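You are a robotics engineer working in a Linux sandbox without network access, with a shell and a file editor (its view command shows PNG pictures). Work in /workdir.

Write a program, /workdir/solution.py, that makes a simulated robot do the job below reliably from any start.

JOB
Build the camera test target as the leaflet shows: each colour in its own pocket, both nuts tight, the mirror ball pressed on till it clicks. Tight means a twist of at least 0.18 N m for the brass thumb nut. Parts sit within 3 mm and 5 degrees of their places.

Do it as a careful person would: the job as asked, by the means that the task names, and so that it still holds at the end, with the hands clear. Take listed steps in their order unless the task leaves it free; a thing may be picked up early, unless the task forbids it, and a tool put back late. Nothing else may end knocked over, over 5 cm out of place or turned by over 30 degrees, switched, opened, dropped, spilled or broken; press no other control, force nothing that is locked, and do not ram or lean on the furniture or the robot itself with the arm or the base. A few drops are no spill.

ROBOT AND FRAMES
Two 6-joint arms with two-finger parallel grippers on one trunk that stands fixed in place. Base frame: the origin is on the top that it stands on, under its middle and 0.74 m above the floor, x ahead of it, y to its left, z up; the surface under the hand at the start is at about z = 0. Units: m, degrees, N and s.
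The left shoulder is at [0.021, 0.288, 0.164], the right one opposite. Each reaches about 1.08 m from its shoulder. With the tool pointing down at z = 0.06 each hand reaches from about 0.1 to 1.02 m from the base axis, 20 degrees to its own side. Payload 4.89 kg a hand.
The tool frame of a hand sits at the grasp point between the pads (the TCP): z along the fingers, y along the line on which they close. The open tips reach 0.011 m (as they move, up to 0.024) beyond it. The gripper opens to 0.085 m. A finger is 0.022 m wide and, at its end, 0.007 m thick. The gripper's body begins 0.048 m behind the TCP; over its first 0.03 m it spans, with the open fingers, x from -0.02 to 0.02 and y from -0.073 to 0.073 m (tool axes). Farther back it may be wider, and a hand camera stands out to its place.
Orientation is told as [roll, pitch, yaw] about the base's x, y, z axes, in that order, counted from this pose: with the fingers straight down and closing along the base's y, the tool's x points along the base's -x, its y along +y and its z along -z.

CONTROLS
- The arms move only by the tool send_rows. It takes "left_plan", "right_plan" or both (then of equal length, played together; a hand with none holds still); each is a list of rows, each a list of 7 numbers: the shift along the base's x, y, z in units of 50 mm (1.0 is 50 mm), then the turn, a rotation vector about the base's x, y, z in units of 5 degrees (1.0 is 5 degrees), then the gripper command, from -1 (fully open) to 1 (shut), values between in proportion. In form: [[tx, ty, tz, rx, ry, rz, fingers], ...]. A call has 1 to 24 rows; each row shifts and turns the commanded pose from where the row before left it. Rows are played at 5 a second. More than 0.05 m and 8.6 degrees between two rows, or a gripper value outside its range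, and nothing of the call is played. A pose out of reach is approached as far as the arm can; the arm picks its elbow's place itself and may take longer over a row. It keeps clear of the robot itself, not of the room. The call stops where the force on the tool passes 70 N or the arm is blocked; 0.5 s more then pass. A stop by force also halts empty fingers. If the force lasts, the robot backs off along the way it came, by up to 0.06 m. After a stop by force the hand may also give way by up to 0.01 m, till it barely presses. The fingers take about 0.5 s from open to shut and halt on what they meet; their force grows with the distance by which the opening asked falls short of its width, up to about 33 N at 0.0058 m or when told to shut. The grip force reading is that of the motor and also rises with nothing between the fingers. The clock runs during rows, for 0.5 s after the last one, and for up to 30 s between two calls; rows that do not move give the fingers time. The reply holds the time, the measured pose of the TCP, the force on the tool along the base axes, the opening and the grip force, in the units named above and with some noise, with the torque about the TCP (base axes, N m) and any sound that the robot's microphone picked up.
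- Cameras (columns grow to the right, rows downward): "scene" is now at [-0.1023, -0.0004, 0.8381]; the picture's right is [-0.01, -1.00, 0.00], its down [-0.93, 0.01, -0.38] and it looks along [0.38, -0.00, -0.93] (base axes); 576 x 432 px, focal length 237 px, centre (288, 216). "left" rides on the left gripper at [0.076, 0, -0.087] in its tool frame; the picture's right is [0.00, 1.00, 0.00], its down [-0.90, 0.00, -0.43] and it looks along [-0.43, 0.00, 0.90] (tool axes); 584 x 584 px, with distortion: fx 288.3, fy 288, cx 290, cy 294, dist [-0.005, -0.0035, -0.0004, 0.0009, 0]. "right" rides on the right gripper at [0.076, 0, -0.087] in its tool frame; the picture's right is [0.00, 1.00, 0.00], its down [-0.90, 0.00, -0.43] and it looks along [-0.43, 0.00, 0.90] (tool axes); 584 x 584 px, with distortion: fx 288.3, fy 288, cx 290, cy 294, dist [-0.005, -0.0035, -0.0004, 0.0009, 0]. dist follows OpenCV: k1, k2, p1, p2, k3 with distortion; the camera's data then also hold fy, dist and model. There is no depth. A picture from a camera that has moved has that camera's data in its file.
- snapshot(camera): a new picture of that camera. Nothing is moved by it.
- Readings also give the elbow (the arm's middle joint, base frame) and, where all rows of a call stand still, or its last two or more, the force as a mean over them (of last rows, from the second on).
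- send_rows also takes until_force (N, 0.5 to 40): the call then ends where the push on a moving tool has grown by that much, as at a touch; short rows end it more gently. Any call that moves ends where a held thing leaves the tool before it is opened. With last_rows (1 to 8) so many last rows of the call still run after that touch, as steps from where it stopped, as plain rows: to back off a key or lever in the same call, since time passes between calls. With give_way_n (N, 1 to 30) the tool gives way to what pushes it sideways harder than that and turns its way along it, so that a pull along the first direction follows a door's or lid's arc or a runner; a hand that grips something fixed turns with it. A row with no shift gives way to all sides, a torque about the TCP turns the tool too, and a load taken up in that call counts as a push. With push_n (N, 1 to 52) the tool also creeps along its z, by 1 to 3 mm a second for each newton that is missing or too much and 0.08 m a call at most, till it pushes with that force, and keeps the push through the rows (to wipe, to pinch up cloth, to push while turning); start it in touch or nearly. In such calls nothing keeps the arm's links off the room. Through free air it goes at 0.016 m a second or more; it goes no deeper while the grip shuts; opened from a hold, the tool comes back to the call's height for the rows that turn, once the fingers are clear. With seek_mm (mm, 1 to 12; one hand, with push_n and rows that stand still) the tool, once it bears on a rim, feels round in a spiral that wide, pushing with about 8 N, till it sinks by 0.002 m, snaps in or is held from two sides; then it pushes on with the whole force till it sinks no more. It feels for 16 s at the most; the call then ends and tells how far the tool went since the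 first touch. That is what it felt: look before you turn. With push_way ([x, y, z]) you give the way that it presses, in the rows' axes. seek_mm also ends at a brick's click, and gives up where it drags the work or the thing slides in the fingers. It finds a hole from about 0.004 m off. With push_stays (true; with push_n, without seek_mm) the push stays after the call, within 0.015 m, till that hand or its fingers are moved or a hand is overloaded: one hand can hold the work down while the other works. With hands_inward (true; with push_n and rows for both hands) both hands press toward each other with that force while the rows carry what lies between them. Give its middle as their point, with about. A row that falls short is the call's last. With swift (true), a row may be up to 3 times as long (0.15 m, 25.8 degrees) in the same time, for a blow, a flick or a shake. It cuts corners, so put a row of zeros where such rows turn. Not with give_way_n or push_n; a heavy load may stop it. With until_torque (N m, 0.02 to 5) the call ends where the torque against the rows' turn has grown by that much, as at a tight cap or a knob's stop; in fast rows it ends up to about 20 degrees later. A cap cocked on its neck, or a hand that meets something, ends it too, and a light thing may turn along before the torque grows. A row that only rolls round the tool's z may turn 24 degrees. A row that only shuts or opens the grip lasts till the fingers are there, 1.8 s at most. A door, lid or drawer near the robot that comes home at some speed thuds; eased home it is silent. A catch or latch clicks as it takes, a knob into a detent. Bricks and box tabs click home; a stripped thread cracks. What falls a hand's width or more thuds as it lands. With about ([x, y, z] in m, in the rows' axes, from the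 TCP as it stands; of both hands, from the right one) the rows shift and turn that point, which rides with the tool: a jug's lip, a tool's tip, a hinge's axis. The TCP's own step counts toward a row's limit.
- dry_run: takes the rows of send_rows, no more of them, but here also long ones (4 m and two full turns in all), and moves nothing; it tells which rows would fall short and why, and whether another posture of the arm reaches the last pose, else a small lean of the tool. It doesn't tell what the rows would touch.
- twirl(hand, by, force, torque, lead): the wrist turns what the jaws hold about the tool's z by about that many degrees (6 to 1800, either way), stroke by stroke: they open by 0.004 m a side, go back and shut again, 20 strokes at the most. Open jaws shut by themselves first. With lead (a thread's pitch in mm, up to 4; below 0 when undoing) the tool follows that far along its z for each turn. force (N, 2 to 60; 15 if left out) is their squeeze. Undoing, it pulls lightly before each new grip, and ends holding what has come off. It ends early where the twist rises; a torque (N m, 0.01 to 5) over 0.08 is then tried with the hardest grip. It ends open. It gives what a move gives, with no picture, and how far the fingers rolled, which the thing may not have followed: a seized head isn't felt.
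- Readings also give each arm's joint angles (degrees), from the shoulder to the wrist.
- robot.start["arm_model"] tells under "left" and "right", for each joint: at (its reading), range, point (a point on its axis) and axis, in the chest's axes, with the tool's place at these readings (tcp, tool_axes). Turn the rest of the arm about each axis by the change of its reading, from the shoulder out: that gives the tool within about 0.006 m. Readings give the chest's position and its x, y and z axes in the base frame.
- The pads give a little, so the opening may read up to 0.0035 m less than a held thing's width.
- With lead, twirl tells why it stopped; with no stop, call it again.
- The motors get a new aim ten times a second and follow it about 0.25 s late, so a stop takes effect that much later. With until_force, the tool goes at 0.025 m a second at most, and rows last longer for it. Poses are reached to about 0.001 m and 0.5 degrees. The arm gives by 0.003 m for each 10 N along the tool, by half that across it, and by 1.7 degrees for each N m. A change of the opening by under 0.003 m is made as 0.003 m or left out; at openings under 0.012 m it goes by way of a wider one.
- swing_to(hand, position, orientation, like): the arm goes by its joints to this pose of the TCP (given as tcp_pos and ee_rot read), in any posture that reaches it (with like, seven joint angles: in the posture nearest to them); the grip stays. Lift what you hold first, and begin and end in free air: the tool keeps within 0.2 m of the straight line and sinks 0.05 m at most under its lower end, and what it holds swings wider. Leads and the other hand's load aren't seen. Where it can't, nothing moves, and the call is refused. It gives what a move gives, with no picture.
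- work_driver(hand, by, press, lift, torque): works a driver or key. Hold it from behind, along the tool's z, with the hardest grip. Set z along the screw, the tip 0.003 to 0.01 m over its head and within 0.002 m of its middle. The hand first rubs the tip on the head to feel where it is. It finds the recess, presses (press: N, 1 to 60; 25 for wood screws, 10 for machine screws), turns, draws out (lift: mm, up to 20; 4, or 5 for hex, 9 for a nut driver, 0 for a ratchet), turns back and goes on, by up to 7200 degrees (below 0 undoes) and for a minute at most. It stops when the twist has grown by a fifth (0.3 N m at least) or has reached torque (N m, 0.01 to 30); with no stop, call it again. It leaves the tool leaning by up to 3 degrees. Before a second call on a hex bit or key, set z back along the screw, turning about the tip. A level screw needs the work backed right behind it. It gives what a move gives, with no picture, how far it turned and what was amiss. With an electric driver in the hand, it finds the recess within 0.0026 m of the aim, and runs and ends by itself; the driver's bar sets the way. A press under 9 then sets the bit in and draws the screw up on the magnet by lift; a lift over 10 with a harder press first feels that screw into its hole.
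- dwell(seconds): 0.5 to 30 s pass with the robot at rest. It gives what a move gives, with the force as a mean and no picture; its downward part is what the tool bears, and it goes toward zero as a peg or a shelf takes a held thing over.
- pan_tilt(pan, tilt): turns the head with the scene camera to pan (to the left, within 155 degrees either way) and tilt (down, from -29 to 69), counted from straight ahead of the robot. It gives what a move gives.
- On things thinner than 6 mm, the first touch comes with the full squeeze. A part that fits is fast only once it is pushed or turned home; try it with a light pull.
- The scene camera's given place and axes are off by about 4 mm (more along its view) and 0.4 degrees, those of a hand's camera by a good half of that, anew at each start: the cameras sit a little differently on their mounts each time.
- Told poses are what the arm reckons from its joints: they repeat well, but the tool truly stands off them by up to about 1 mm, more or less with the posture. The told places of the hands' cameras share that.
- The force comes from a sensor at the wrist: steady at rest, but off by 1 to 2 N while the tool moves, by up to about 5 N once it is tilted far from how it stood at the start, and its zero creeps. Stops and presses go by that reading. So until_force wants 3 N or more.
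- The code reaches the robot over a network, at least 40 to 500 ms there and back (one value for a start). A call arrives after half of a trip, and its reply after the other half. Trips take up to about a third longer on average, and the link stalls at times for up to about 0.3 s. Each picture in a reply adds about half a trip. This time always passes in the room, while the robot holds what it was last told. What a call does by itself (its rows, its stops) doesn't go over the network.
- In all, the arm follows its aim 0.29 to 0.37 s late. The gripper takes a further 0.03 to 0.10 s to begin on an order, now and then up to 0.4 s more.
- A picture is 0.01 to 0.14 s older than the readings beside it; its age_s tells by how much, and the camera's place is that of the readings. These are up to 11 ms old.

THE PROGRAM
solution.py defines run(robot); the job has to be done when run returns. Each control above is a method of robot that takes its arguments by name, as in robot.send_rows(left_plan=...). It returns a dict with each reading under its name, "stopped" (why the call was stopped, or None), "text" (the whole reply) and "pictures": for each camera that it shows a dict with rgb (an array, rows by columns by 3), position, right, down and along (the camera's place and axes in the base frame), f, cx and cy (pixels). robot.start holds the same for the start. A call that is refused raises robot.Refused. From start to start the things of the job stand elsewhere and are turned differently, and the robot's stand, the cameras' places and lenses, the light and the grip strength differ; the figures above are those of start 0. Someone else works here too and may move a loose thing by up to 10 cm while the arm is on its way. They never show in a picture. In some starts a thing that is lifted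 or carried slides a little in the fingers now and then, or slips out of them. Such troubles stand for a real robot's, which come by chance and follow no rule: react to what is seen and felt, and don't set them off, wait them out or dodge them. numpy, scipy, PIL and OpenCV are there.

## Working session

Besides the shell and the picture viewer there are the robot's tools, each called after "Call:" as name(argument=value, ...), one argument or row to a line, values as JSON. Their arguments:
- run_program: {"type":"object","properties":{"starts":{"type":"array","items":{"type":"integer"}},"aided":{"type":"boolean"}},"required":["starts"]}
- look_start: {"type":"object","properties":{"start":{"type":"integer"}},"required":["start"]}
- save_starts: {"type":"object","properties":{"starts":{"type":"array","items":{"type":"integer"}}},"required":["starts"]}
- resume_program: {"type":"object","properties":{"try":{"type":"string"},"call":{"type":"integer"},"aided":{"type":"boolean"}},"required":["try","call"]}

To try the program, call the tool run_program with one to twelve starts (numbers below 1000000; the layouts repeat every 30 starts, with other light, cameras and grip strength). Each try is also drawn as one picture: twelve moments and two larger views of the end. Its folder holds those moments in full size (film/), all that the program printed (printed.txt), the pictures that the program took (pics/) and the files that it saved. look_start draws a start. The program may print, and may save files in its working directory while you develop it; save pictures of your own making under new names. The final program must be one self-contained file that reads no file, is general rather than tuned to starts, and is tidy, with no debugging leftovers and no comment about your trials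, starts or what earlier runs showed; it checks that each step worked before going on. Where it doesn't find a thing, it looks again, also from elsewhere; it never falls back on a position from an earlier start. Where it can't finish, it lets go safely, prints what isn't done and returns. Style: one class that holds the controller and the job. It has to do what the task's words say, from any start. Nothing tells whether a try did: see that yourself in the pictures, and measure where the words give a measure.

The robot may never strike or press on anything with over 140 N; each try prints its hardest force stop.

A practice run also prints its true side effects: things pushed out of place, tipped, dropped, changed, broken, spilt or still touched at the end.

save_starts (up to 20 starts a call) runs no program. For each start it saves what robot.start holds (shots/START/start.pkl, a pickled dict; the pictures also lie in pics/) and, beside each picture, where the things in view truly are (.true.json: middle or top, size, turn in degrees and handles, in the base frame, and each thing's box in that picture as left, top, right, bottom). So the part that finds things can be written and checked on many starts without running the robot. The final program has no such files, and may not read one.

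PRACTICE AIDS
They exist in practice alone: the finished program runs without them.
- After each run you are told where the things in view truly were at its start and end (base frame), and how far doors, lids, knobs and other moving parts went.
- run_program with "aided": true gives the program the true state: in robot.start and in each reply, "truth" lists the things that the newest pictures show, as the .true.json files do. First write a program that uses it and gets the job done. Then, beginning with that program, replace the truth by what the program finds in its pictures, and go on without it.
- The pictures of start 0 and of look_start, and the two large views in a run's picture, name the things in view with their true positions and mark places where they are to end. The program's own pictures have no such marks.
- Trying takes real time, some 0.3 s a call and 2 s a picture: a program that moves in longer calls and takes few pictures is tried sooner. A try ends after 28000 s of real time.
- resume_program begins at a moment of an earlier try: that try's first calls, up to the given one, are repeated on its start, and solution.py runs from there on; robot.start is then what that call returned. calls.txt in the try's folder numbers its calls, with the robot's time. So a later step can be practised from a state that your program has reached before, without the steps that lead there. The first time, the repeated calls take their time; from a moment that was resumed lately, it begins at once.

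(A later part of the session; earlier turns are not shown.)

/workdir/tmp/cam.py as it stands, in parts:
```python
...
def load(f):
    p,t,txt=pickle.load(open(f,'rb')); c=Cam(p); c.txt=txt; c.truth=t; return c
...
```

```bash
cd /workdir && cat src/p3_find.py
```

```text
    # ---------------------------------------------------------------- finding

    def look_at(self, hand, point, choices, distance):
        """A picture of the point, with the first of the hand's orientations that is safe and in reach."""
        self.work_with(hand)
        poses = [self.view_pose(hand, point, angles, distance) for angles in choices]
        for pose in sorted(poses, key=lambda pose: round(self.rear_risk(pose, OPEN) / 5 + self.strain(hand, pose) / 20)):
            if self.route(hand, pose, 0.12) is not None:
                self.travel(hand, pose)
                return self.look(hand)
        raise RuntimeError("no place to look from")

    def look_down(self, hand, point, yaw, distance=0.22):
        choices = [(0, lean, turn) for lean in (0, 10, 20, 30) for turn in (yaw, 0, -45 * SIDE[hand], -90 * SIDE[hand])]
        return self.look_at(hand, point, choices, distance)

    def surveys(self, hand, y):
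        """Pairs of pictures from high up, each with the area that it covers: first near y, then farther off."""
        side = SIDE[hand]
        middles = [side * np.clip(side * y, -0.1, 0.21)] + sorted((0.21 * side, 0, -0.18 * side), key=lambda m: abs(m - y))
        for count, middle in enumerate(middles):
            x, height = (0.32, 0.32) if count % 2 == 0 else (0.29, 0.29)
            views = []
            for across in sorted((middle - 0.09, middle + 0.09), key=lambda value: abs(value - self.aim[hand][1])):
                self.travel(hand, np.array([x + 0.04 * (side * across > 0.25) * (count % 2), across, height, 0, 0, 0]))
                views.append(self.look(hand))
            yield views, (0.07, self.rear + 0.08, middle - 0.33, middle + 0.33)

    def set_base(self, place):
        self.base = levelled(place)
        self.base[2, 3] = 0
        self.rear = max(self.rear, carried(place, corners([(-0.118, 0.118), (-0.09, 0.09), (0,)]))[:, 0].max() + 0.025)

    def search_base(self, hand):
        for views, area in self.surveys(hand, 0.08 * SIDE[hand]):
            for shown in (views, views[1:]):
                places = [self.fit(shown, "base", place, (0.005, 0.005, 0.004, 0.002, 0.002, 0.03))
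                          for place in self.candidates(shown, "base", area, 3)]
                ratings = [self.rating(shown, "base", place) for place in places]
                if max(ratings, default=0) > PARTS["base"].plain:
                    return self.set_base(places[np.argmax(ratings)])
        raise RuntimeError("the base isn't to be seen")

    def calibrate(self, hand):
        """Finds how the camera really sits on the hand, from five pictures of the base."""
        for attempt in range(3):
            if self.base is None or attempt:
                self.search_base(hand)
            middle = carried(self.base, (0, 0, PLATE_TOP))
            views = [self.look_at(hand, middle, [np.multiply(angles, share) for share in (1, 0.7, 0.4)], distance)
                     for angles, distance in (((0, 0, 0), 0.22), ((0, 0, 70), 0.24), ((25, 0, 0), 0.24),
                                              ((-25, 0, 0), 0.24), ((0, 0, -70), 0.20))]
            place = self.fit(views, "base", self.base, (0.005, 0.005, 0, 0, 0, 0.02), (10, 8, 5, 3, 2, 1.5, 1.5),
                             calibrate=True)
            if min(self.rating([view], "base", place) for view in views) > 0.6:
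                labels = carried(place, corners([(-0.0815, -0.0425, 0.0425, 0.0815), (0.0435, 0.0825), (PLATE_TOP,)]))
                whites = [self.colour_at(view, labels) for view in views]
                self.white[hand] = np.median([white for white in whites if white is not None], 0)
                self.calibrated.add(hand)
                return self.set_base(place)
            self.correction[hand] = np.eye(4)
        raise RuntimeError("the pictures of the base don't agree")

    def base_in(self, views):
        """Follows the base in these pictures; False if it isn't near where it was."""
        place = self.fit(views, "base", self.base, (0.003, 0.003, 0.0003, 0.001, 0.001, 0.02), (6, 4, 2.5, 1.5, 1.5))
        found = min(self.rating([view], "base", place) for view in views) > PARTS["base"].plain
        if found:
            self.set_base(place)
        return found

    def look_at_base(self, hand, both_sides=False):
        for _ in range(3):
            middle = carried(self.base, (0, 0, PLATE_TOP))
            if both_sides:
                views = [self.look_at(hand, middle, [(roll, 0, 0), (roll / 2, 0, 0), (0, 0, 3 * roll)], 0.22)
                         for roll in (-22, 22)]
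            else:
                views = [self.look_down(hand, middle, np.clip(self.aim[hand][5], -70, 70))]
            if self.base_in(views):
                return views
            self.search_base(hand)
        raise RuntimeError("the base isn't plain to see")

    def top_colour(self, views, kind, place):
        """The colour of the part's top, from the view with the least glare."""
        ring = carried(place, circle((0, 0, PARTS[kind].face), 0.008 if kind == "nut" else 0.011, 12)[:, :3])
        colours = [colour / self.white[view.hand] for view in views
                   for colour in [self.colour_at(view, ring)] if colour is not None]
        return min(colours, key=np.sum, default=np.zeros(3))

    def misfit(self, name, views, place):
        """How little the thing at this place looks like the named part; under 1 it may be that part."""
        kind = kind_of(name)
        doubt = (1 - self.rating(views, kind, place)) / (1 - PARTS[kind].plain)
        if kind == "block":
            off_colour = np.linalg.norm(np.sqrt(self.top_colour(views, kind, place)) - np.sqrt(COLOURS[name])) / 0.4
            return max(doubt, off_colour) if max(doubt, off_colour) > 1 else 0.3 * doubt + 0.7 * off_colour
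        if kind == "nut":
            red, _, blue = self.top_colour(views, kind, place)
            return doubt + (red < 1.6 * blue)
        return doubt

    def is_free(self, kind, place):
        """Whether a loose part can lie there: not inside the base, nor where one of its kind is built in."""
        x, y, z = carried(inverse(self.base), place[:3, 3])
        if kind != "ball" and abs(x) < 0.105 and abs(y) < 0.08 and z < 0.005:
            return False
        return all(np.hypot(x - SEATS[name][0], y - SEATS[name][1]) > 0.012 for name in self.seated if kind_of(name) == kind)

    def note_parts(self, views, area, kind):
        """Notes where the loose parts of one kind lie in these pictures."""
        names = [name for name in SEATS if kind_of(name) == kind and name not in self.seated]
        places = [self.fit(views, kind, place, (0.004, 0.004, 0.004, 0.01, 0.01, 0.1))
                  for place in self.candidates(views, kind, area, 4 if kind == "mask" else 20)]
        distinct = []
        for place in sorted(places, key=lambda place: -self.rating(views, kind, place)):
            if self.is_free(kind, place) and all(np.linalg.norm(place[:2, 3] - other[:2, 3]) > 0.02 for other in distinct):
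                distinct.append(place)
        misfits = np.minimum([[self.misfit(name, views, place) for place in distinct] for name in names], 1)
        for row, column in zip(*linear_sum_assignment(misfits.reshape(len(names), -1))):
            if misfits[row, column] < 1:
                self.places[names[row]] = distinct[column]
                self.homes.setdefault(names[row], distinct[column])

    def search(self, hand, name, y):
        for views, area in self.surveys(hand, y):
            self.base_in(views)
            self.note_parts(views, area, kind_of(name))
            if name in self.places:
                return
        raise RuntimeError("it isn't to be seen")
```

```bash
cd /workdir && cat src/p4_job.py
```

```text
    # ---------------------------------------------------------------- handling

    def grips(self, hand, name, place, lean, opening):
        """The poses with this lean that hold the part at this place, each with its cost, cheapest first."""
        kind = kind_of(name)
        period, (low, high) = PARTS[kind].period, YAW_RANGE[hand]
        yaws = wrap(heading(place)) + period * np.arange(-4, 5) if period else np.arange(low, high, 15)
        cloud, ranked = self.obstacles(but=name), []
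        for yaw in yaws[(yaws >= low) & (yaws <= high)]:
            pose = grip_pose(kind, place, yaw, lean)
            strain = self.strain(hand, pose)
            if strain < 25:
                ranked.append((3 * self.crowding(pose, opening, cloud) + self.rear_risk(pose, opening) + 0.3 * strain
                               + abs(yaw + 10 * SIDE[hand]) / 25, pose))
        return sorted(ranked, key=lambda choice: choice[0])

    def best_grip(self, hand, choices):
        for cost, pose in choices[:6]:
            if self.reachable(hand, raised(self.aim[hand], 0.05), raised(pose, 0.1), pose):
                return cost, pose
        return np.inf, None

    def plan_grip(self, hand, name, place):
        """The pose in which to take the part, with a lean that suits its seat too."""
        part, seat = PARTS[kind_of(name)], self.base @ frame(SEATS[name])
        best_cost, best = np.inf, None
        for rank, lean in enumerate(part.leans):
            takes = self.grips(hand, name, place, lean, part.approach)
            puts = self.grips(hand, name, seat, lean, part.release)
            if takes and puts and 2 * rank + takes[0][0] + puts[0][0] < best_cost:
                cost, pose = self.best_grip(hand, takes)
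                cost += 2 * rank + (self.best_grip(hand, puts)[0] if cost < best_cost else 0)
                if cost < best_cost:
                    best_cost, best = cost, pose
        if best is None:
            raise RuntimeError("no grip reaches it")
        return best

    def close_look(self, hand, name, place, yaw):
        if name == "ball":
            return [self.look_at(hand, carried(place, (0, 0, 0.025)), choices, 0.21) for choices in (
                [(roll * SIDE[hand], 0, turn) for roll in (45, 35, -35) for turn in (0, 20 * SIDE[hand])],
                [(-45 * SIDE[hand], 0, -turn * SIDE[hand]) for turn in (120, 135, 105)]
                + [(roll * SIDE[hand], 0, turn * SIDE[hand]) for roll in (45, 35) for turn in (50, -35, 0)])]
        return [self.look_down(hand, carried(place, (0, 0, PARTS[kind_of(name)].face)), yaw, 0.24 if name == "mask" else 0.19)]

    def pick(self, hand, name):
        kind = kind_of(name)
        part = PARTS[kind]
        self.work_with(hand)
        place = self.places[name]
        grip = self.plan_grip(hand, name, place)
        views = self.close_look(hand, name, place, grip[5])
        tilts = 0.03 if kind in ("mask", "block") else 0.005
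        spread = (0.003, 0.003, 0.002, tilts, tilts, 0.08)
        place = self.fit(views, kind, place, spread, (6, 4, 2.5, 1.5))
        if self.misfit(name, views, place) > 1:
            raise RuntimeError("it isn't where it was")
        self.travel(hand, raised(grip, 0.06), opening=part.approach)
        views.append(self.look(hand))
        place = self.fit(views, kind, place, spread)
        if self.rating(views[-1:], kind, place) < 0.8 * part.plain:
            raise RuntimeError("it was moved")
        place = facing(place, grip[5], part.period)
        grip = grip_pose(kind, place, grip[5] + wrap(heading(place) - grip[5]), grip[4])
        self.move(hand, raised(grip, 0.035), rest=1)
        self.move(hand, grip, until_force=5)
        if self.measured(hand)[2] > grip[2] + 0.004:
            raise RuntimeError("the fingers met something")
        if self.reading["stopped"]:
            self.move(hand, raised(self.aim[hand], 0.003))
        self.move(hand, opening=0)
        self.held = SimpleNamespace(name=name, kind=kind, source=place, pose=self.measured(hand),
                                    place=self.centred(kind, inverse(tool_frame(self.measured(hand))) @ place))
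        del self.places[name]
        self.check_hold(hand)

    @staticmethod
    def centred(kind, held):
        """The part's place in the tool frame once the jaws have squared it up between them."""
        hold = (0, 0, PARTS[kind].hold)
        squared = frame(carried(held, hold) * [1, 0, 1], (0, np.arctan2(held[0, 2], held[2, 2]), 0))
        return squared @ frame(np.negative(hold))

    def check_hold(self, hand):
        if abs(self.gap(hand) - PARTS[self.held.kind].width) > 0.004:
            raise RuntimeError("it isn't in the fingers")

    def carry(self, hand, goal):
        """Brings the held part to the goal, no higher than it needs to clear what lies on the way."""
        cloud = self.obstacles()
        start, way = self.aim[hand][:2], goal[:2] - self.aim[hand][:2]
        along = np.clip((cloud[:, :2] - start) @ way / (way @ way + 1e-9), 0, 1)
        near = np.linalg.norm(cloud[:, :2] - start - along[:, None] * way, axis=1) < PARTS[self.held.kind].radius + 0.06
        hanging = self.aim[hand][2] - (tool_frame(self.aim[hand]) @ self.held.place)[2, 3]
        self.travel(hand, goal, level=cloud[near, 2].max(initial=0.03) + 0.012 + hanging)
        self.check_hold(hand)

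    def follow_held(self, view):
        """Sees how the part now lies between the fingers, and strikes it out of the picture."""
        held, part = self.held, PARTS[self.held.kind]
        was = view.tool @ held.place
        pivot = view.tool @ frame(carried(held.place, (0, 0, part.hold)))
        pitch = {"nut": 0.02, "ball": 0.01}.get(held.kind, 0.04)
        place = self.fit([view], held.kind, was, (0.0005, 0.0003, 0.0005, 0.003, pitch / 4, 0.003), (2.5, 1.5, 1.5), pivot)
        rating = self.rating([view], held.kind, place)
        for x, z in ((0, 0), (0.003, 0), (-0.003, 0), (0.007, 0), (-0.007, 0), (0, 0.005)):
            guess = pivot @ frame((x, 0, z)) @ inverse(pivot) @ was
            slid = self.fit([view], held.kind, guess, (0.003, 0.0004, 0.003, 0.005, pitch, 0.005), (8, 5, 3, 2, 1.5), pivot)
            if self.rating([view], held.kind, slid) > rating + 0.06:
                place, rating = slid, self.rating([view], held.kind, slid) - 0.06
        if rating < 0.7 * part.plain:
            raise RuntimeError("it lies askew in the fingers")
        held.place = inverse(view.tool) @ place
        points = part.outline[:, :3]
        if held.kind == "ball":
            points = ball_outline(carried(inverse(place), self.camera(view)[:3, 3]))[:, :3]
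        self.strike_out(view, carried(place, points), 4)

    def seat_pose(self, name, near):
        """The hand's pose, nearest to `near`, that brings the held part onto its seat."""
        seat = facing(self.base @ frame(SEATS[name]), near[5], PARTS[kind_of(name)].period)
        return pose_of(seat @ inverse(self.held.place), near)

    def line_up(self, hand, name):
        """Carries the held part over its seat and looks at both; returns the pose that seats it."""
        part = PARTS[self.held.kind]
        for _ in range(3):
            choices = self.grips(hand, name, self.base @ frame(SEATS[name]), round(self.held.pose[4]), part.release)
            near = self.best_grip(hand, choices)[1]
            if near is None:
                raise RuntimeError("its seat is out of reach")
            goal = self.seat_pose(name, near)
            self.carry(hand, raised(goal, part.lead + 0.018))
            view = self.look(hand)
            self.follow_held(view)
            place = self.fit([view], "base", self.base, (0.0005, 0.0005, 0.0002, 0.0005, 0.0005, 0.001), (3, 2, 1.5, 1.5))
            rating, share = self.agreement(view, "base", place)
            if share < 0.04 or rating > 0.5:
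                self.base = place
                return self.seat_pose(name, goal)
            self.search_base(hand)
        raise RuntimeError("the base isn't plain to see")

    def above_seat(self, hand, name):
        return (tool_frame(self.measured(hand)) @ self.held.place)[2, 3] - SEATS[name][2]

    def put(self, hand, name):
        """Lowers the held part into its seat, feeling for the way in if it lands on the rim."""
        part = PARTS[self.held.kind]
        for attempt in range(3):
            goal = self.line_up(hand, name)
            self.move(hand, raised(goal, part.lead + 0.005), rest=2)
            self.move(hand, raised(goal, part.lead + 0.004), rest=1)
            self.move(hand, raised(goal, -0.004), until_force=5)
            self.check_hold(hand)
            if name == "ball":
                self.press(hand, goal)
            if self.above_seat(hand, name) > part.play and attempt:
                self.feel_for_hole(hand, name)
            if -0.004 < self.above_seat(hand, name) < part.play:
                self.move(hand, opening=part.release)
                self.held = None
                self.move(hand, raised(self.aim[hand], 0.05))
                return
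            self.move(hand, raised(self.aim[hand], 0.015))
        raise RuntimeError("it doesn't go into its seat")

    def press(self, hand, goal):
        self.move(hand, raised(goal, -0.009), until_force=24)

    def feel_for_hole(self, hand, name):
        self.move(hand, rest=3, push_n=24 if name == "ball" else 9, seek_mm=4, push_way=[0, 0, -1])
        self.aim[hand] = self.measured(hand)

    def let_go(self, hand):
        """Frees the hand, setting down whatever it still holds where that first lay."""
        held = self.held
        if held is not None and self.gap(hand) > 0.006:
            home = facing(levelled(self.homes[held.name]), held.pose[5], PARTS[held.kind].period)
            goal = pose_of(home @ inverse(held.place), held.pose)
            try:
                self.carry(hand, raised(goal, 0.02))
            except RuntimeError as trouble:
                print(f"{held.name}: {trouble}")
                goal = np.r_[self.aim[hand][:2], goal[2], self.aim[hand][3:]]
            if self.gap(hand) > 0.006:
                self.move(hand, raised(goal, -0.012), until_force=5)
        self.held = None
        self.move(hand, opening=max(self.opening[hand], min(self.gap(hand) + 0.012, OPEN)))
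        self.move(hand, raised(self.aim[hand], np.clip(0.13 - self.aim[hand][2], 0, 0.1)))

    def sits(self, name, views):
        """Whether the pictures show the part on its seat."""
        kind = kind_of(name)
        seat = self.base @ frame(SEATS[name])
        tilts = 0.04 if kind in ("mask", "block") else 0.005
        place = self.fit(views, kind, seat, (0.002, 0.002, 0.001 * len(views), tilts, tilts, 0.03))
        off = inverse(seat) @ place
        if self.misfit(name, views, place) > 1 or np.linalg.norm(off[:3, 3]) > 0.003 or tilt(off) > 4:
            return False
        if name == "mask":
            self.mask_on_base = inverse(self.base) @ place
        return True

    def install(self, name):
        """Takes the part from wherever it lies to its seat, and sees that it sits."""
        hands = ["right", "left"] if name in POCKETS else ["left", "right"]
        y = 0.25 * SIDE[hands[0]]
        for _ in range(8):
            hand = hands[0]
            try:
                if name not in self.places:
                    self.search(hand, name, y)
                y = self.places[name][1, 3]
                self.pick(hand, name)
                self.put(hand, name)
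                y = self.base[1, 3]
                self.seated.add(name)
                if name == "mask":
                    self.mask_on_base = frame(SEATS[name])
                if self.sits(name, self.look_at_base(hand, both_sides=name == "mask")):
                    return
                raise RuntimeError("it doesn't sit right")
            except RuntimeError as trouble:
                print(f"{name}: {trouble}")
                if self.held is not None and self.gap(hand) < 0.006:
                    y = self.aim[hand][1]
                self.let_go(hand)
                self.seated.discard(name)
                self.places.pop(name, None)
                if name == "mask":
                    self.mask_on_base = None
                if "reach" in str(trouble):
                    hands.reverse()
        raise RuntimeError(f"the {name} isn't in its place")

    # ---------------------------------------------------------------- screwing

    def over_nut(self, name):
        """Brings a hand down round the nut; returns it, and the yaws between which it is free to turn there."""
        nut = self.base @ frame(SEATS[name])
        nut[2, 3] = self.nut_levels[name]
        cloud = self.obstacles(but=name)
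        for hand, sweep in itertools.product(("left",), (165, 120, 75)):
            self.work_with(hand)
            low, high = YAW_RANGE[hand]
            spans = []
            for start in np.arange(high - 10, low + sweep, -15):
                poses = [grip_pose("nut", nut, yaw, 0) for yaw in np.linspace(start, start - sweep, 8)]
                risk = max(self.rear_risk(pose, 0.034) + 3 * self.crowding(pose, 0.034, cloud) for pose in poses)
                spans.append((risk + abs(start - sweep / 2) / 30, poses))
            for _, poses in sorted(spans, key=lambda span: span[0])[:5]:
                if self.reachable(hand, raised(self.aim[hand], 0.05), raised(poses[0], 0.05), *poses):
                    self.travel(hand, raised(poses[0], 0.03), level=0.1, opening=0.036)
                    self.move(hand, poses[0], until_force=5)
                    if self.measured(hand)[2] > poses[0][2] + 0.004:
                        raise RuntimeError(f"the fingers met something over the {name}")
                    return hand, poses[0][5], poses[-1][5]
        raise RuntimeError(f"the {name} is out of reach")

    def turn_nut(self, hand, name, by, **options):
        """Turns the gripped nut clockwise, following it down its thread."""
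        yaw = self.aim[hand][5]
        stopped = self.move(hand, self.aim[hand] - [0, 0, PITCH * by / 360, 0, 0, by], **options)
        self.nut_levels[name] -= PITCH * (yaw - self.aim[hand][5]) / 360
        return stopped

    def regrip_nut(self, hand, name, yaw, opening):
        nut = self.base @ frame((*SEATS[name][:2], self.nut_levels[name]))
        if self.opening[hand] < 0.03:
            self.move(hand, opening=0.034)
        self.move(hand, grip_pose("nut", nut, yaw, 0), turn=22)
        self.move(hand, opening=opening)
        if abs(self.gap(hand) - PARTS["nut"].width) > 0.004:
            raise RuntimeError(f"the {name} isn't between the fingers")

    def leave_nut(self, hand):
        self.move(hand, opening=0.036)
        self.move(hand, raised(self.aim[hand], 0.04))

    def run_down(self, name, level):
        """Spins the nut down till its foot should be at this level."""
        hand, first, last = self.over_nut(name)
        while self.nut_levels[name] > level + 0.0001:
            self.regrip_nut(hand, name, first, 0.022)
            self.turn_nut(hand, name, min(first - last, (self.nut_levels[name] - level) / PITCH * 360), turn=22)
        self.leave_nut(hand)

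    def tighten(self, name, torque):
        """Turns the nut in small steps till it holds against this twist; False if it doesn't within a turn."""
        hand, first, last = self.over_nut(name)
        start, holds = self.nut_levels[name], False
        while not holds and start - self.nut_levels[name] < 0.8 * PITCH:
            self.regrip_nut(hand, name, first, 0)
            rest, twists = self.reading[hand + "_torque"][2], [0.0]
            while not holds and self.aim[hand][5] > last:
                self.turn_nut(hand, name, 15 if twists[-1] < 0.06 else 7, rest=1)
                twists.append(self.reading[hand + "_torque"][2] - rest)
                holds = min(twists[-2:]) > torque or twists[-1] > 1.4 * torque + 0.05
            self.note(name, np.round(twists, 2).tolist())
        self.leave_nut(hand)
        return holds

    def screw_nuts(self):
        for name in STUDS:
            self.install(name)
            self.nut_levels[name] = SEATS[name][2]
            self.run_down(name, NUT_SNUG)
        for torque in (0.09, TIGHT, TIGHT):
            waiting = list(STUDS)
            for _ in range(10):
                self.look_at_base("left")
                waiting = [name for name in waiting if not self.tighten(name, torque)]
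                if not waiting:
                    break
            else:
                raise RuntimeError(f"the {waiting[0]} isn't tight")

    # ---------------------------------------------------------------- the job

    def note(self, *words):
        pass

    def get_ready(self):
        for hand in SIDE:
            self.move(hand, raised(self.aim[hand], max(0.38 - self.aim[hand][2], 0)))
            self.park(hand)
        for hand, kinds in (("left", ("mask", "nut", "ball")), ("right", ("block",))):
            self.calibrate(hand)
            views, area = next(self.surveys(hand, 0.25 * SIDE[hand]))
            for kind in kinds:
                self.note_parts(views, area, kind)

    def fill_pockets(self):
        for _ in range(3):
            for name in POCKETS:
                if name not in self.seated:
                    self.install(name)
            views = self.look_at_base("right", both_sides=True)
            self.seated = {name for name in POCKETS if self.sits(name, views)}
            if len(self.seated) == len(POCKETS):
                return
        raise RuntimeError("not every block sits in its pocket")

    def build(self):
        steps = [("the pockets filled", self.fill_pockets), ("the mask laid on", lambda: self.install("mask")),
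                 ("both nuts tight", self.screw_nuts), ("the mirror ball pressed on", lambda: self.install("ball"))]
        try:
            self.get_ready()
            while steps:
                steps[0][1]()
                steps.pop(0)
        except (RuntimeError, self.robot.Refused) as trouble:
            print(f"Stopped: {trouble}. Not done: {', '.join(label for label, _ in steps)}.")
            if self.working:
                self.let_go(self.working)
        else:
            print("The camera test target is built.")
        if self.working:
            self.park(self.working)


def run(robot):
    TargetBuilder(robot).build()
```

```bash
cd /workdir && cat src/dev.py tmp/off.py tmp/up.py; ls runs; ls runs/015_start0 | head -20; df -h /workdir | tail -1
```

```text
import pickle, traceback
np.set_printoptions(precision=1, suppress=True, linewidth=200)
class Tap:
    def __init__(s, r): s.r = r; s.start = r.start; s.Refused = r.Refused; s.last = None
    def __getattr__(s, n):
        def f(**k):
            s.n = getattr(s, 'n', 0) + 1 if 'n' in s.__dict__ else 1
            o = getattr(s.r, n)(**k)
            if n == 'snapshot': s.last = o
            t = o['text']
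            if 'heard' in t: print('      HEARD', s.n, [l for l in t.split('\n') if 'heard' in l])
            if o.get('stopped') and 'changed by as much' not in o['stopped']: print('      STOP', s.n, o['stopped'])
            if 'seek_mm' in k: print('      SEEK', [l for l in t.split('\n') if not l.startswith(('left', 'right', 'chest', 'head', 'time'))])
            return o
        return f
def rel(a, b):
    d = inverse(a) @ b; return np.r_[d[:3, 3] * 1e3, np.degrees(cv2.Rodrigues(d[:3, :3])[0].ravel())]
def xyz(p): return np.r_[p[:3, 3] * 1e3, heading(p), tilt(p)]
class Dev(TargetBuilder):
    V = []
    def note(s, *w): print(f"   [{s.robot.n} {s.reading['time_s']:.0f}s v{len(s.V)-1}]", *w)
    def look(s, hand):
        v = super().look(hand); o = s.robot.last; p = dict(o['pictures'][hand]); rgb = p.pop('rgb'); n = f'v{len(s.V):02d}'
        cv2.imwrite(n + '.png', rgb[:, :, ::-1])
        s.V.append(dict(name=n, hand=hand, pic=p, truth=o.get('truth'), pose=s.measured(hand), gap=s.gap(hand), call=s.robot.n, corr=s.correction[hand].copy(),
            base=None if s.base is None else s.base.copy(), seated=set(s.seated), mob=s.mask_on_base, places=dict(s.places), white=dict(s.white), held=None if s.held is None else dict(vars(s.held))))
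        return v
    def truth(s, name):
        k = {'nut': 'nut', 'ball': 'ball', 'mask': 'window'}.get(kind_of(name), name)
        return [(t['centre'][:2], t['foot_top_z'][0], t['yaw'], t['tilt']) for t in s.robot.last.get('truth') or [] if k in t['name']] or ''
    def calibrate(s, h):
        super().calibrate(h); s.note('cal', h, rel(np.eye(4), s.correction[h]), xyz(s.base))
    def note_parts(s, v, a, k):
        super().note_parts(v, a, k); s.note('found', {n.split()[0]: xyz(p).round().astype(int).tolist()[:4] for n, p in s.places.items() if kind_of(n) == k})
    def pick(s, h, n):
        super().pick(h, n); s.note('picked', n, h, xyz(s.held.source), 'pose', s.held.pose[4:], s.gap(h), s.truth(n))
    def follow_held(s, v):
        a = s.held.place; v0 = SimpleNamespace(**vars(v)); v0.free = v.free.copy()
        try: super().follow_held(v)
        finally: s.note('  held', rel(a, s.held.place), 'r%.2f' % s.rating([v0], s.held.kind, v.tool @ s.held.place), xyz(v.tool @ s.held.place), s.truth(s.held.name)); s.hv = v; s.b0 = s.base
    def line_up(s, h, n):
        g = super().line_up(h, n); s.note('  base', rel(s.b0, s.base), '%.2f %.2f' % s.agreement(s.hv, 'base', s.base), 'goal', g[3:]); s.goal = g; return g
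    def above_seat(s, h, n):
        z = super().above_seat(h, n)
        if getattr(s, 'zn', 0) != s.robot.n: s.note('  above %.1f' % (z * 1e3), 'err', (s.measured(h) - s.goal) * [1e3, 1e3, 1e3, 1, 1, 1], 'F', s.reading[h + '_contact_force']); s.zn = s.robot.n
        return z
    def fit(s, *a, **k):
        s.lastfit = super().fit(*a, **k); return s.lastfit
    def sits(s, n, v):
        r = super().sits(n, v); p = s.lastfit
        if not r or len(v) == 1 or n == 'mask': s.note('  sits', n, r, rel(s.base @ frame(SEATS[n]), p), '%.2f' % s.misfit(n, v, p), s.truth(n))
        return r
def run(robot):
    j = Dev(Tap(robot))
    try: j.build()
    except Exception: print(traceback.format_exc())
    pickle.dump(Dev.V, open('views.pkl', 'wb'))
import pickle,glob,sys,time,re,os
import numpy as np
exec(''.join(open(f).read() for f in sorted(glob.glob('/workdir/src/p*.py'))))
np.set_printoptions(precision=2,suppress=True,linewidth=160)
class Fake:
    def __init__(s,d):
        s.d=d; s.start=pickle.load(open('/workdir/shots/%d/start.pkl'%(int(d.split('start')[-1])%30),'rb'))
    def snapshot(s,camera):
        p=dict(s.v['pic']); p['rgb']=cv2.imread(f"{s.d}/{s.v['name']}.png")[:,:,::-1].copy(); return {'pictures':{camera:p}}
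def job(d):
    j=TargetBuilder(Fake(d)); j.V=pickle.load(open(d+'/views.pkl','rb')); j.T={}
    for v in j.V:
        for t in v.get('truth') or []: j.T[t['name']+(str(round(t['centre'][1],2)) if 'nut' in t['name'] else '')]=t
    return j
def see(j,v):
    j.robot.v=v; j.reading={v['hand']+'_finger_gap':v['gap']}; return j.look(v['hand'])
def tplace(t): return frame(t['centre'][:2]+[t['foot_top_z'][0]],(0,0,np.radians(t['yaw'])))
def diff(p,t,per=360): return np.r_[(p[:3,3]-tplace(t)[:3,3])*1e3,wrap(heading(p)-t['yaw'],per),tilt(p)]
def draw(j,view,items,sc=2,box=None):
    im=(np.clip(view.image/255,0,1)**.7*255).astype(np.uint8); im[view.free==0]=im[view.free==0]*[1,1,.5]+[0,0,80]
    im=cv2.resize(im,None,fx=sc,fy=sc,interpolation=cv2.INTER_CUBIC); P=[]
    for kind,place in items:
        px=j.visible_edges(view,j.camera(view),kind,place)[1]; P.append(px)
        for p in px: cv2.circle(im,(int(round((p[0]+.5)*sc-.5)),int(round((p[1]+.5)*sc-.5))),1,(255,0,255),-1)
    if box:
        c=(np.vstack(P).mean(0)*sc).astype(int) if len(np.vstack(P)) else np.array([292*sc]*2); c=np.clip(c,box,584*sc-box); im=im[c[1]-box:c[1]+box,c[0]-box:c[0]+box]
    return im[::-1,::-1,::-1].copy()
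def sheet(ims,c,f='/workdir/tmp/a.png'):
    ims=list(ims)
    while len(ims)%c: ims.append(0*ims[0])
    cv2.imwrite(f,np.vstack([np.hstack(ims[i:i+c]) for i in range(0,len(ims),c)]))
def at(j,k):
    v=j.V[k]; j.correction[v['hand']]=v['corr']; j.calibrated={'left','right'}; j.base=v['base']; j.seated=set(v['seated']); j.mask_on_base=v['mob']; j.places=dict(v['places']); j.white=v['white']
    j.held=SimpleNamespace(**v['held']) if v['held'] else None
    return see(j,v)
def rel(a, b):
    d = inverse(a) @ b; return np.r_[d[:3, 3] * 1e3, np.degrees(cv2.Rodrigues(d[:3, :3])[0].ravel())]
import sys,cv2,numpy as np
# up.py out scale rot files...
out=sys.argv[1]; sc=float(sys.argv[2]); rot=int(sys.argv[3]); ims=[]
for f in sys.argv[4:]:
    box=None
    if '@' in f: f,b=f.split('@'); box=list(map(int,b.split(',')))
    im=cv2.imread(f)
    if box: im=im[box[1]:box[3],box[0]:box[2]]
    if rot: im=im[::-1,::-1]
    ims.append(cv2.resize(im,None,fx=sc,fy=sc,interpolation=cv2.INTER_CUBIC))
H=max(i.shape[0] for i in ims); W=max(i.shape[1] for i in ims)
ims=[cv2.copyMakeBorder(i,0,H-i.shape[0],0,W-i.shape[1],0) for i in ims]
n=len(ims); c=n if n<=2 else (2 if n==4 else (3 if n<=9 else 4))
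while len(ims)%c: ims.append(np.zeros_like(ims[0]))
cv2.imwrite(out,np.vstack([np.hstack(ims[i:i+c]) for i in range(0,len(ims),c)]))
002_start1
004_start0
005_start0
006_start0
007_start0
008_start0
009_start0
010_start0
011_start0
012_start0
013_start1
013_start2
013_start3
014_start13
014_start15
014_start16
014_start22
014_start26
014_start29
014_start4
014_start9
015_start0
calls.txt
film
film.png
pics
printed.txt
solution.py
v00.png
v01.png
v02.png
v03.png
v04.png
v05.png
v06.png
v07.png
v08.png
v09.png
v10.png
v100.png
v101.png
v102.png
/dev/vda        252G  2.0G   80G   3% /
```

View /workdir/runs/015_start0/film.png

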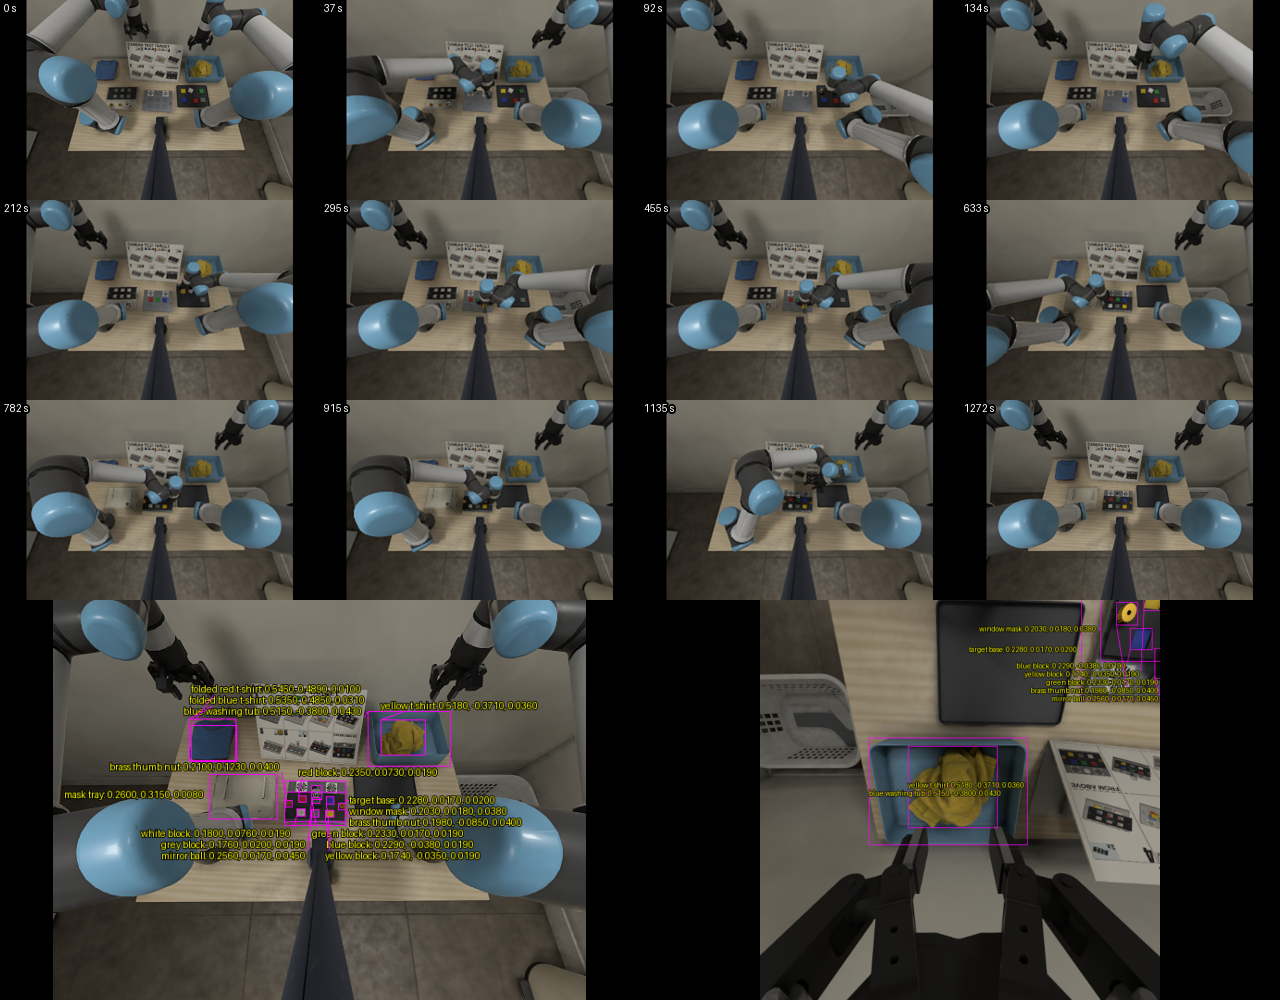

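```bash
cd /workdir && grep -n -i "ball" runs/015_start0/printed.txt | cut -c1-220 | head -30; python3 - <<'E'
import pickle
V=pickle.load(open('runs/015_start0/views.pkl','rb'))
print(len(V)); print(V[20]['truth'][0]); print([t['name'] for t in V[5]['truth']])
E
```

```text
4:   [38 45s v8] found {'ball': [190, 245, 1, 0]}
121:   [826 1036s v110] picked ball left [191.6 244.5   4.1 -15.    0.2] pose [ 19.9 -15.1] 0.0388 [([0.192, 0.245], 0.004, -90.0, 0)]
128:   [849 1061s v113]   sits ball False [ 0.   0.9  0.1 -0.  -0.   0. ] 1.38 [([0.256, 0.017], 0.01, -82.0, 60)]
129:ball: it doesn't sit right
130:   [857 1069s v115] found {'ball': [248, 15, 2, 0]}
131:ball: it isn't where it was
132:   [885 1099s v119] found {'ball': [248, 14, 3, 0]}
133:ball: it isn't where it was
134:   [911 1128s v123] found {'ball': [248, 15, 2, 0]}
135:ball: it isn't where it was
136:   [937 1157s v127] found {'ball': [247, 15, 1, 0]}
137:ball: it isn't where it was
138:   [961 1186s v131] found {'ball': [248, 15, 5, 0]}
139:ball: it isn't where it was
140:   [983 1215s v135] found {'ball': [248, 15, 2, 0]}
141:ball: it isn't where it was
142:   [1011 1244s v139] found {'ball': [248, 15, 3, 0]}
143:ball: it isn't where it was
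144:Stopped: the ball isn't in its place. Not done: the mirror ball pressed on.
142
{'name': 'target base', 'centre': [0.23, 0.019, 0.02], 'size': [0.236, 0.18, 0.041], 'yaw': -93.0, 'tilt': 0, 'foot_top_z': [0.0, 0.041]}
['target base', 'red block', 'green block', 'blue block', 'white block', 'grey block', 'yellow block', 'window mask', 'brass thumb nut', 'brass thumb nut', 'mirror ball', 'target leaflet', 'mask tray', 'yellow t-shirt', 'blue washing tub', 'block tray']
```

```bash
cd /workdir && sed -n 118,128p runs/015_start0/printed.txt | cut -c1-250; grep -E "held|picked" runs/015_start0/printed.txt | cut -c1-200 | head -60
```

```text
   [776 971s v106] second nut [0.0, 0.01, 0.12, 0.13, 0.18, 0.12, 0.15, 0.16, 0.18, 0.17, 0.24, 0.31, 0.26, 0.25, 0.3, 0.34]
   [790 990s v107] first nut [0.0, 0.0, 0.5]
   [802 1005s v107] second nut [0.0, 0.11, 0.01, 0.34, 0.37]
   [826 1036s v110] picked ball left [191.6 244.5   4.1 -15.    0.2] pose [ 19.9 -15.1] 0.0388 [([0.192, 0.245], 0.004, -90.0, 0)]
   [830 1039s v111]   held [ 1.3 -0.3 -2.8 -0.   0.  -0. ] r0.74 [295.   12.7  52.1 -15.2   0.1] [([0.294, 0.014], 0.053, -90.0, 5)]
   [830 1039s v111]   base [-0.  -0.2  0.2  0.   0.  -0.1] 0.82 0.84 goal [  0.  20. -15.]
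   [834 1045s v111]   above 4.7 err [ 0.8 -1.3  4.4 -0.1  0.3 -0.1] F [0.7, 0.2, 0.1]
   [839 1048s v112]   held [ 3.8 -0.2 -1.8 -0.   0.  -0. ] r0.68 [297.4  13.   53.5 -15.1   0.1] [([0.293, 0.016], 0.06, -90.0, 10)]
   [839 1048s v112]   base [-0.3 -0.1  0.2  0.   0.  -0. ] 0.84 0.84 goal [  0.  20. -15.]
   [843 1054s v112]   above -1.0 err [ 0.6 -3.2 -1.4 -0.9 -0.1 -0.2] F [-3.9, -6.1, 20.9]
   [849 1061s v113]   sits ball False [ 0.   0.9  0.1 -0.  -0.   0. ] 1.38 [([0.256, 0.017], 0.01, -82.0, 60)]
   [78 97s v17] picked blue block right [ 233.4 -194.     4.1   -0.4    0.3] pose [ 0.  -0.3] 0.036 [([0.233, -0.194], 0.004, -91.0, 0)]
   [82 100s v18]   held [ 1.  -0.  -5.5 -0.  -1.5  0. ] r0.62 [232.1 -37.5  29.6  -3.5   1.7] [([0.231, -0.038], 0.03, -94.0, 2)]
   [103 124s v21] picked green block right [ 311.5 -346.8    3.8   -0.8    0.2] pose [ 0.  -0.8] 0.036 [([0.311, -0.347], 0.004, -91.0, 0)]
      STOP 106 stopped in row 6 (right hand): the held thing left the tool; the commanded pose is now the measured one
green block: the hand stopped on its way (stopped in row 6 (right hand): the held thing left the tool; the commanded pose is now the measured one)
   [126 150s v25] picked green block right [ 303.9 -304.7    3.9   93.8    0.9] pose [-0.1 93.6] 0.036 [([0.303, -0.305], 0.004, -86.0, 0)]
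   [130 155s v26]   held [ 3.5  0.  -3.4  0.  -0.1 -0. ] r0.75 [237.1  17.5  31.6  -3.2   0.3] [([0.234, 0.018], 0.035, 177.0, 1)]
   [138 163s v27]   held [ 0.2  0.   0.1  0.   0.1 -0. ] r0.74 [235.7  17.8  35.1  -3.7   0.4] [([0.232, 0.018], 0.038, 176.0, 1)]
   [161 186s v30] picked red block right [ 225.1 -288.8    4.7    2.5    0.8] pose [20.1  2.6] 0.036 [([0.225, -0.289], 0.004, 92.0, 0)]
   [165 190s v31]   held [ 0.8 -0.1 -3.5  0.   1.7  0. ] r0.85 [238.5  73.4  31.8  -3.3   1.6] [([0.237, 0.074], 0.034, 87.0, 1)]
   [186 214s v34] picked yellow block right [ 313.7 -195.2    4.1   -0.7    1. ] pose [ 0.  -0.6] 0.036 [([0.313, -0.195], 0.004, -91.0, 0)]
   [190 217s v35]   held [ 2.2  0.  -3.4  0.  -0.5 -0. ] r0.91 [178.  -34.4  31.6  -3.4   0.6] [([0.175, -0.034], 0.034, -93.0, 1)]
   [225 257s v42] picked yellow block right [175.5 -34.1   8.7  -3.4   0.2] pose [-0.  -3.3] 0.036 [([0.175, -0.034], 0.01, -94.0, 0)]
   [229 259s v43]   held [ 0.4 -0.   0.3 -0.  -0.3  0. ] r0.84 [175.8 -34.7  34.8  -3.3   0.2] [([0.175, -0.035], 0.036, -93.0, 0)]
   [258 292s v48] picked yellow block right [173.8 -34.7  10.7  -3.    0.7] pose [ 0.  -3.1] 0.036 [([0.174, -0.034], 0.01, -94.0, 0)]
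   [262 295s v49]   held [ 2.8  0.  -3.1  0.  -0.6 -0. ] r0.92 [177.7 -35.4  32.   -3.2   0.8] [([0.175, -0.035], 0.034, -93.0, 1)]
   [291 328s v54] picked yellow block right [174.  -34.5   6.9  -3.5   0.7] pose [ 0.  -3.4] 0.036 [([0.175, -0.034], 0.01, -93.0, 0)]
   [295 331s v55]   held [ 3.9  0.   0.1  0.  -0.8 -0. ] r0.91 [178.4 -35.6  34.9  -3.5   0.6] [([0.176, -0.035], 0.038, -94.0, 1)]
   [303 339s v56]   held [ 0.   0.  -0.   0.   0.1 -0. ] r0.89 [175.8 -34.7  35.4  -3.5   0.3] [([0.173, -0.034], 0.038, -94.0, 2)]
   [332 372s v61] picked yellow block right [176.5 -35.    8.2  -3.3   0.9] pose [ 0.  -3.3] 0.036 [([0.175, -0.035], 0.01, -93.0, 0)]
   [336 374s v62]   held [ 0.4  0.   0.2  0.   0.  -0. ] r0.84 [175.1 -35.   35.   -3.4   0.2] [([0.174, -0.035], 0.036, -94.0, 1)]
   [371 414s v69] picked yellow block right [174.1 -34.8   9.8  -3.8   0.7] pose [ 0.  -3.6] 0.036 [([0.174, -0.034], 0.01, -93.0, 0)]
   [375 416s v70]   held [ 2.5 -0.  -2.3 -0.  -0.7 -0. ] r0.91 [177.4 -35.1  32.9  -3.6   0.9] [([0.175, -0.035], 0.035, -94.0, 1)]
   [404 449s v75] picked yellow block right [175.6 -35.    8.4  -2.2   0.8] pose [-0.1 -2.2] 0.036 [([0.175, -0.034], 0.01, -93.0, 0)]
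   [408 452s v76]   held [ 2.3 -0.  -1.6 -0.  -0.8 -0. ] r0.89 [176.7 -35.   33.3  -3.3   0.7] [([0.174, -0.035], 0.036, -93.0, 1)]
   [443 489s v82] picked grey block right [ 231.8 -346.     4.3   -0.7    0.2] pose [20.  -0.9] 0.036 [([0.231, -0.346], 0.004, -91.0, 0)]
   [447 493s v83]   held [ 0.1 -0.  -2.3  0.   0.7 -0. ] r0.70 [178.4  20.3  32.9  -3.3   1. ] [([0.177, 0.021], 0.035, -94.0, 0)]
   [468 516s v86] picked white block right [ 318.8 -258.     3.6  -29.1    1.1] pose [  0.  -29.1] 0.036 [([0.318, -0.258], 0.004, 151.0, 0)]
   [472 520s v87]   held [ 2.   0.  -2.5  0.  -0.7 -0. ] r0.83 [184.   76.6  32.3  -3.6   0.8] [([0.181, 0.077], 0.035, 176.0, 1)]
   [503 556s v92] picked mask left [297.9 314.6  17.7 -89.9   2.4] pose [  0.  -90.3] 0.0119 [([0.298, 0.315], 0.015, -90.0, 0)]
   [507 560s v93]   held [-0.6 -0.4 -2.7 -0.1  0.5  0.1] r0.82 [205.7  19.3  56.4 -93.4   0.4] [([0.206, 0.02], 0.055, -93.0, 1)]
   [515 568s v94]   held [ 0.3 -0.5 -0.1 -0.2 -0.8 -0. ] r0.79 [206.2  18.7  60.  -93.4   0.6] [([0.207, 0.02], 0.057, -93.0, 1)]
      STOP 519 stopped in row 4 (left hand): it sank and bears again, or is held from two sides; the commanded pose is now the measured one
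      SEEK ['the left tool went since the first touch: [-0.0018, -0.0007, -0.0048]', 'stopped in row 4 (left hand): it sank and bears again, or is held from two sides; the commanded pose is now the me
   [543 607s v98] picked first nut left [195.4 389.4   2.6 -15.    0.1] pose [ 29.9 -15.1] 0.0241 [([0.196, 0.39], 0.004, -90.0, 0), ([0.196, 0.32], 0.004, -90.0, 0)]
   [547 610s v99]   held [-0.2 -0.1  0.1  0.  -0.   0. ] r0.66 [210.2 122.7  58.9 -15.    0.2] [([0.211, 0.123], 0.059, -82.0, 4), ([0.196, 0.32], 0.004, -90.0, 0)]
   [622 737s v102] picked second nut left [195.9 319.3   1.3 -60.    0. ] pose [ 25.  -60.1] 0.0245 [([0.211, 0.123], 0.032, 75.0, 0), ([0.196, 0.32], 0.004, -90.0, 0)]
   [626 742s v103]   held [ 0.9 -0.   0.2 -0.   0.   0. ] r0.62 [201.1 -85.3  59.2 -14.9   0.1] [([0.211, 0.123], 0.032, 75.0, 0), ([0.201, -0.085], 0.06, -37.0, 3)]
   [826 1036s v110] picked ball left [191.6 244.5   4.1 -15.    0.2] pose [ 19.9 -15.1] 0.0388 [([0.192, 0.245], 0.004, -90.0, 0)]
   [830 1039s v111]   held [ 1.3 -0.3 -2.8 -0.   0.  -0. ] r0.74 [295.   12.7  52.1 -15.2   0.1] [([0.294, 0.014], 0.053, -90.0, 5)]
   [839 1048s v112]   held [ 3.8 -0.2 -1.8 -0.   0.  -0. ] r0.68 [297.4  13.   53.5 -15.1   0.1] [([0.293, 0.016], 0.06, -90.0, 10)]
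```

```bash
cd /workdir && python3 tmp/up.py tmp/a.png 1.1 1 runs/015_start0/v108.png runs/015_start0/v109.png runs/015_start0/v110.png runs/015_start0/v111.png runs/015_start0/v112.png runs/015_start0/v113.png; sed -n '824,850p' runs/015_start0/calls.txt | cut -c1-200
```

```text
824 1031.3 s send_rows
825 1033.6 s send_rows
826 1035.5 s send_rows
827 1035.7 s dry_run
828 1035.9 s dry_run
829 1039.1 s send_rows
830 1039.3 s snapshot
831 1040.9 s send_rows
832 1042.1 s send_rows
833 1043.5 s send_rows
834 1045.0 s send_rows
835 1046.1 s send_rows
836 1046.3 s dry_run
837 1046.5 s dry_run
838 1048.5 s send_rows
839 1048.7 s snapshot
840 1050.3 s send_rows
841 1051.5 s send_rows
842 1053.2 s send_rows
843 1054.4 s send_rows
844 1056.5 s send_rows
845 1057.7 s send_rows
846 1058.0 s dry_run
847 1058.2 s dry_run
848 1060.6 s send_rows
849 1060.8 s snapshot
850 1062.1 s send_rows
```

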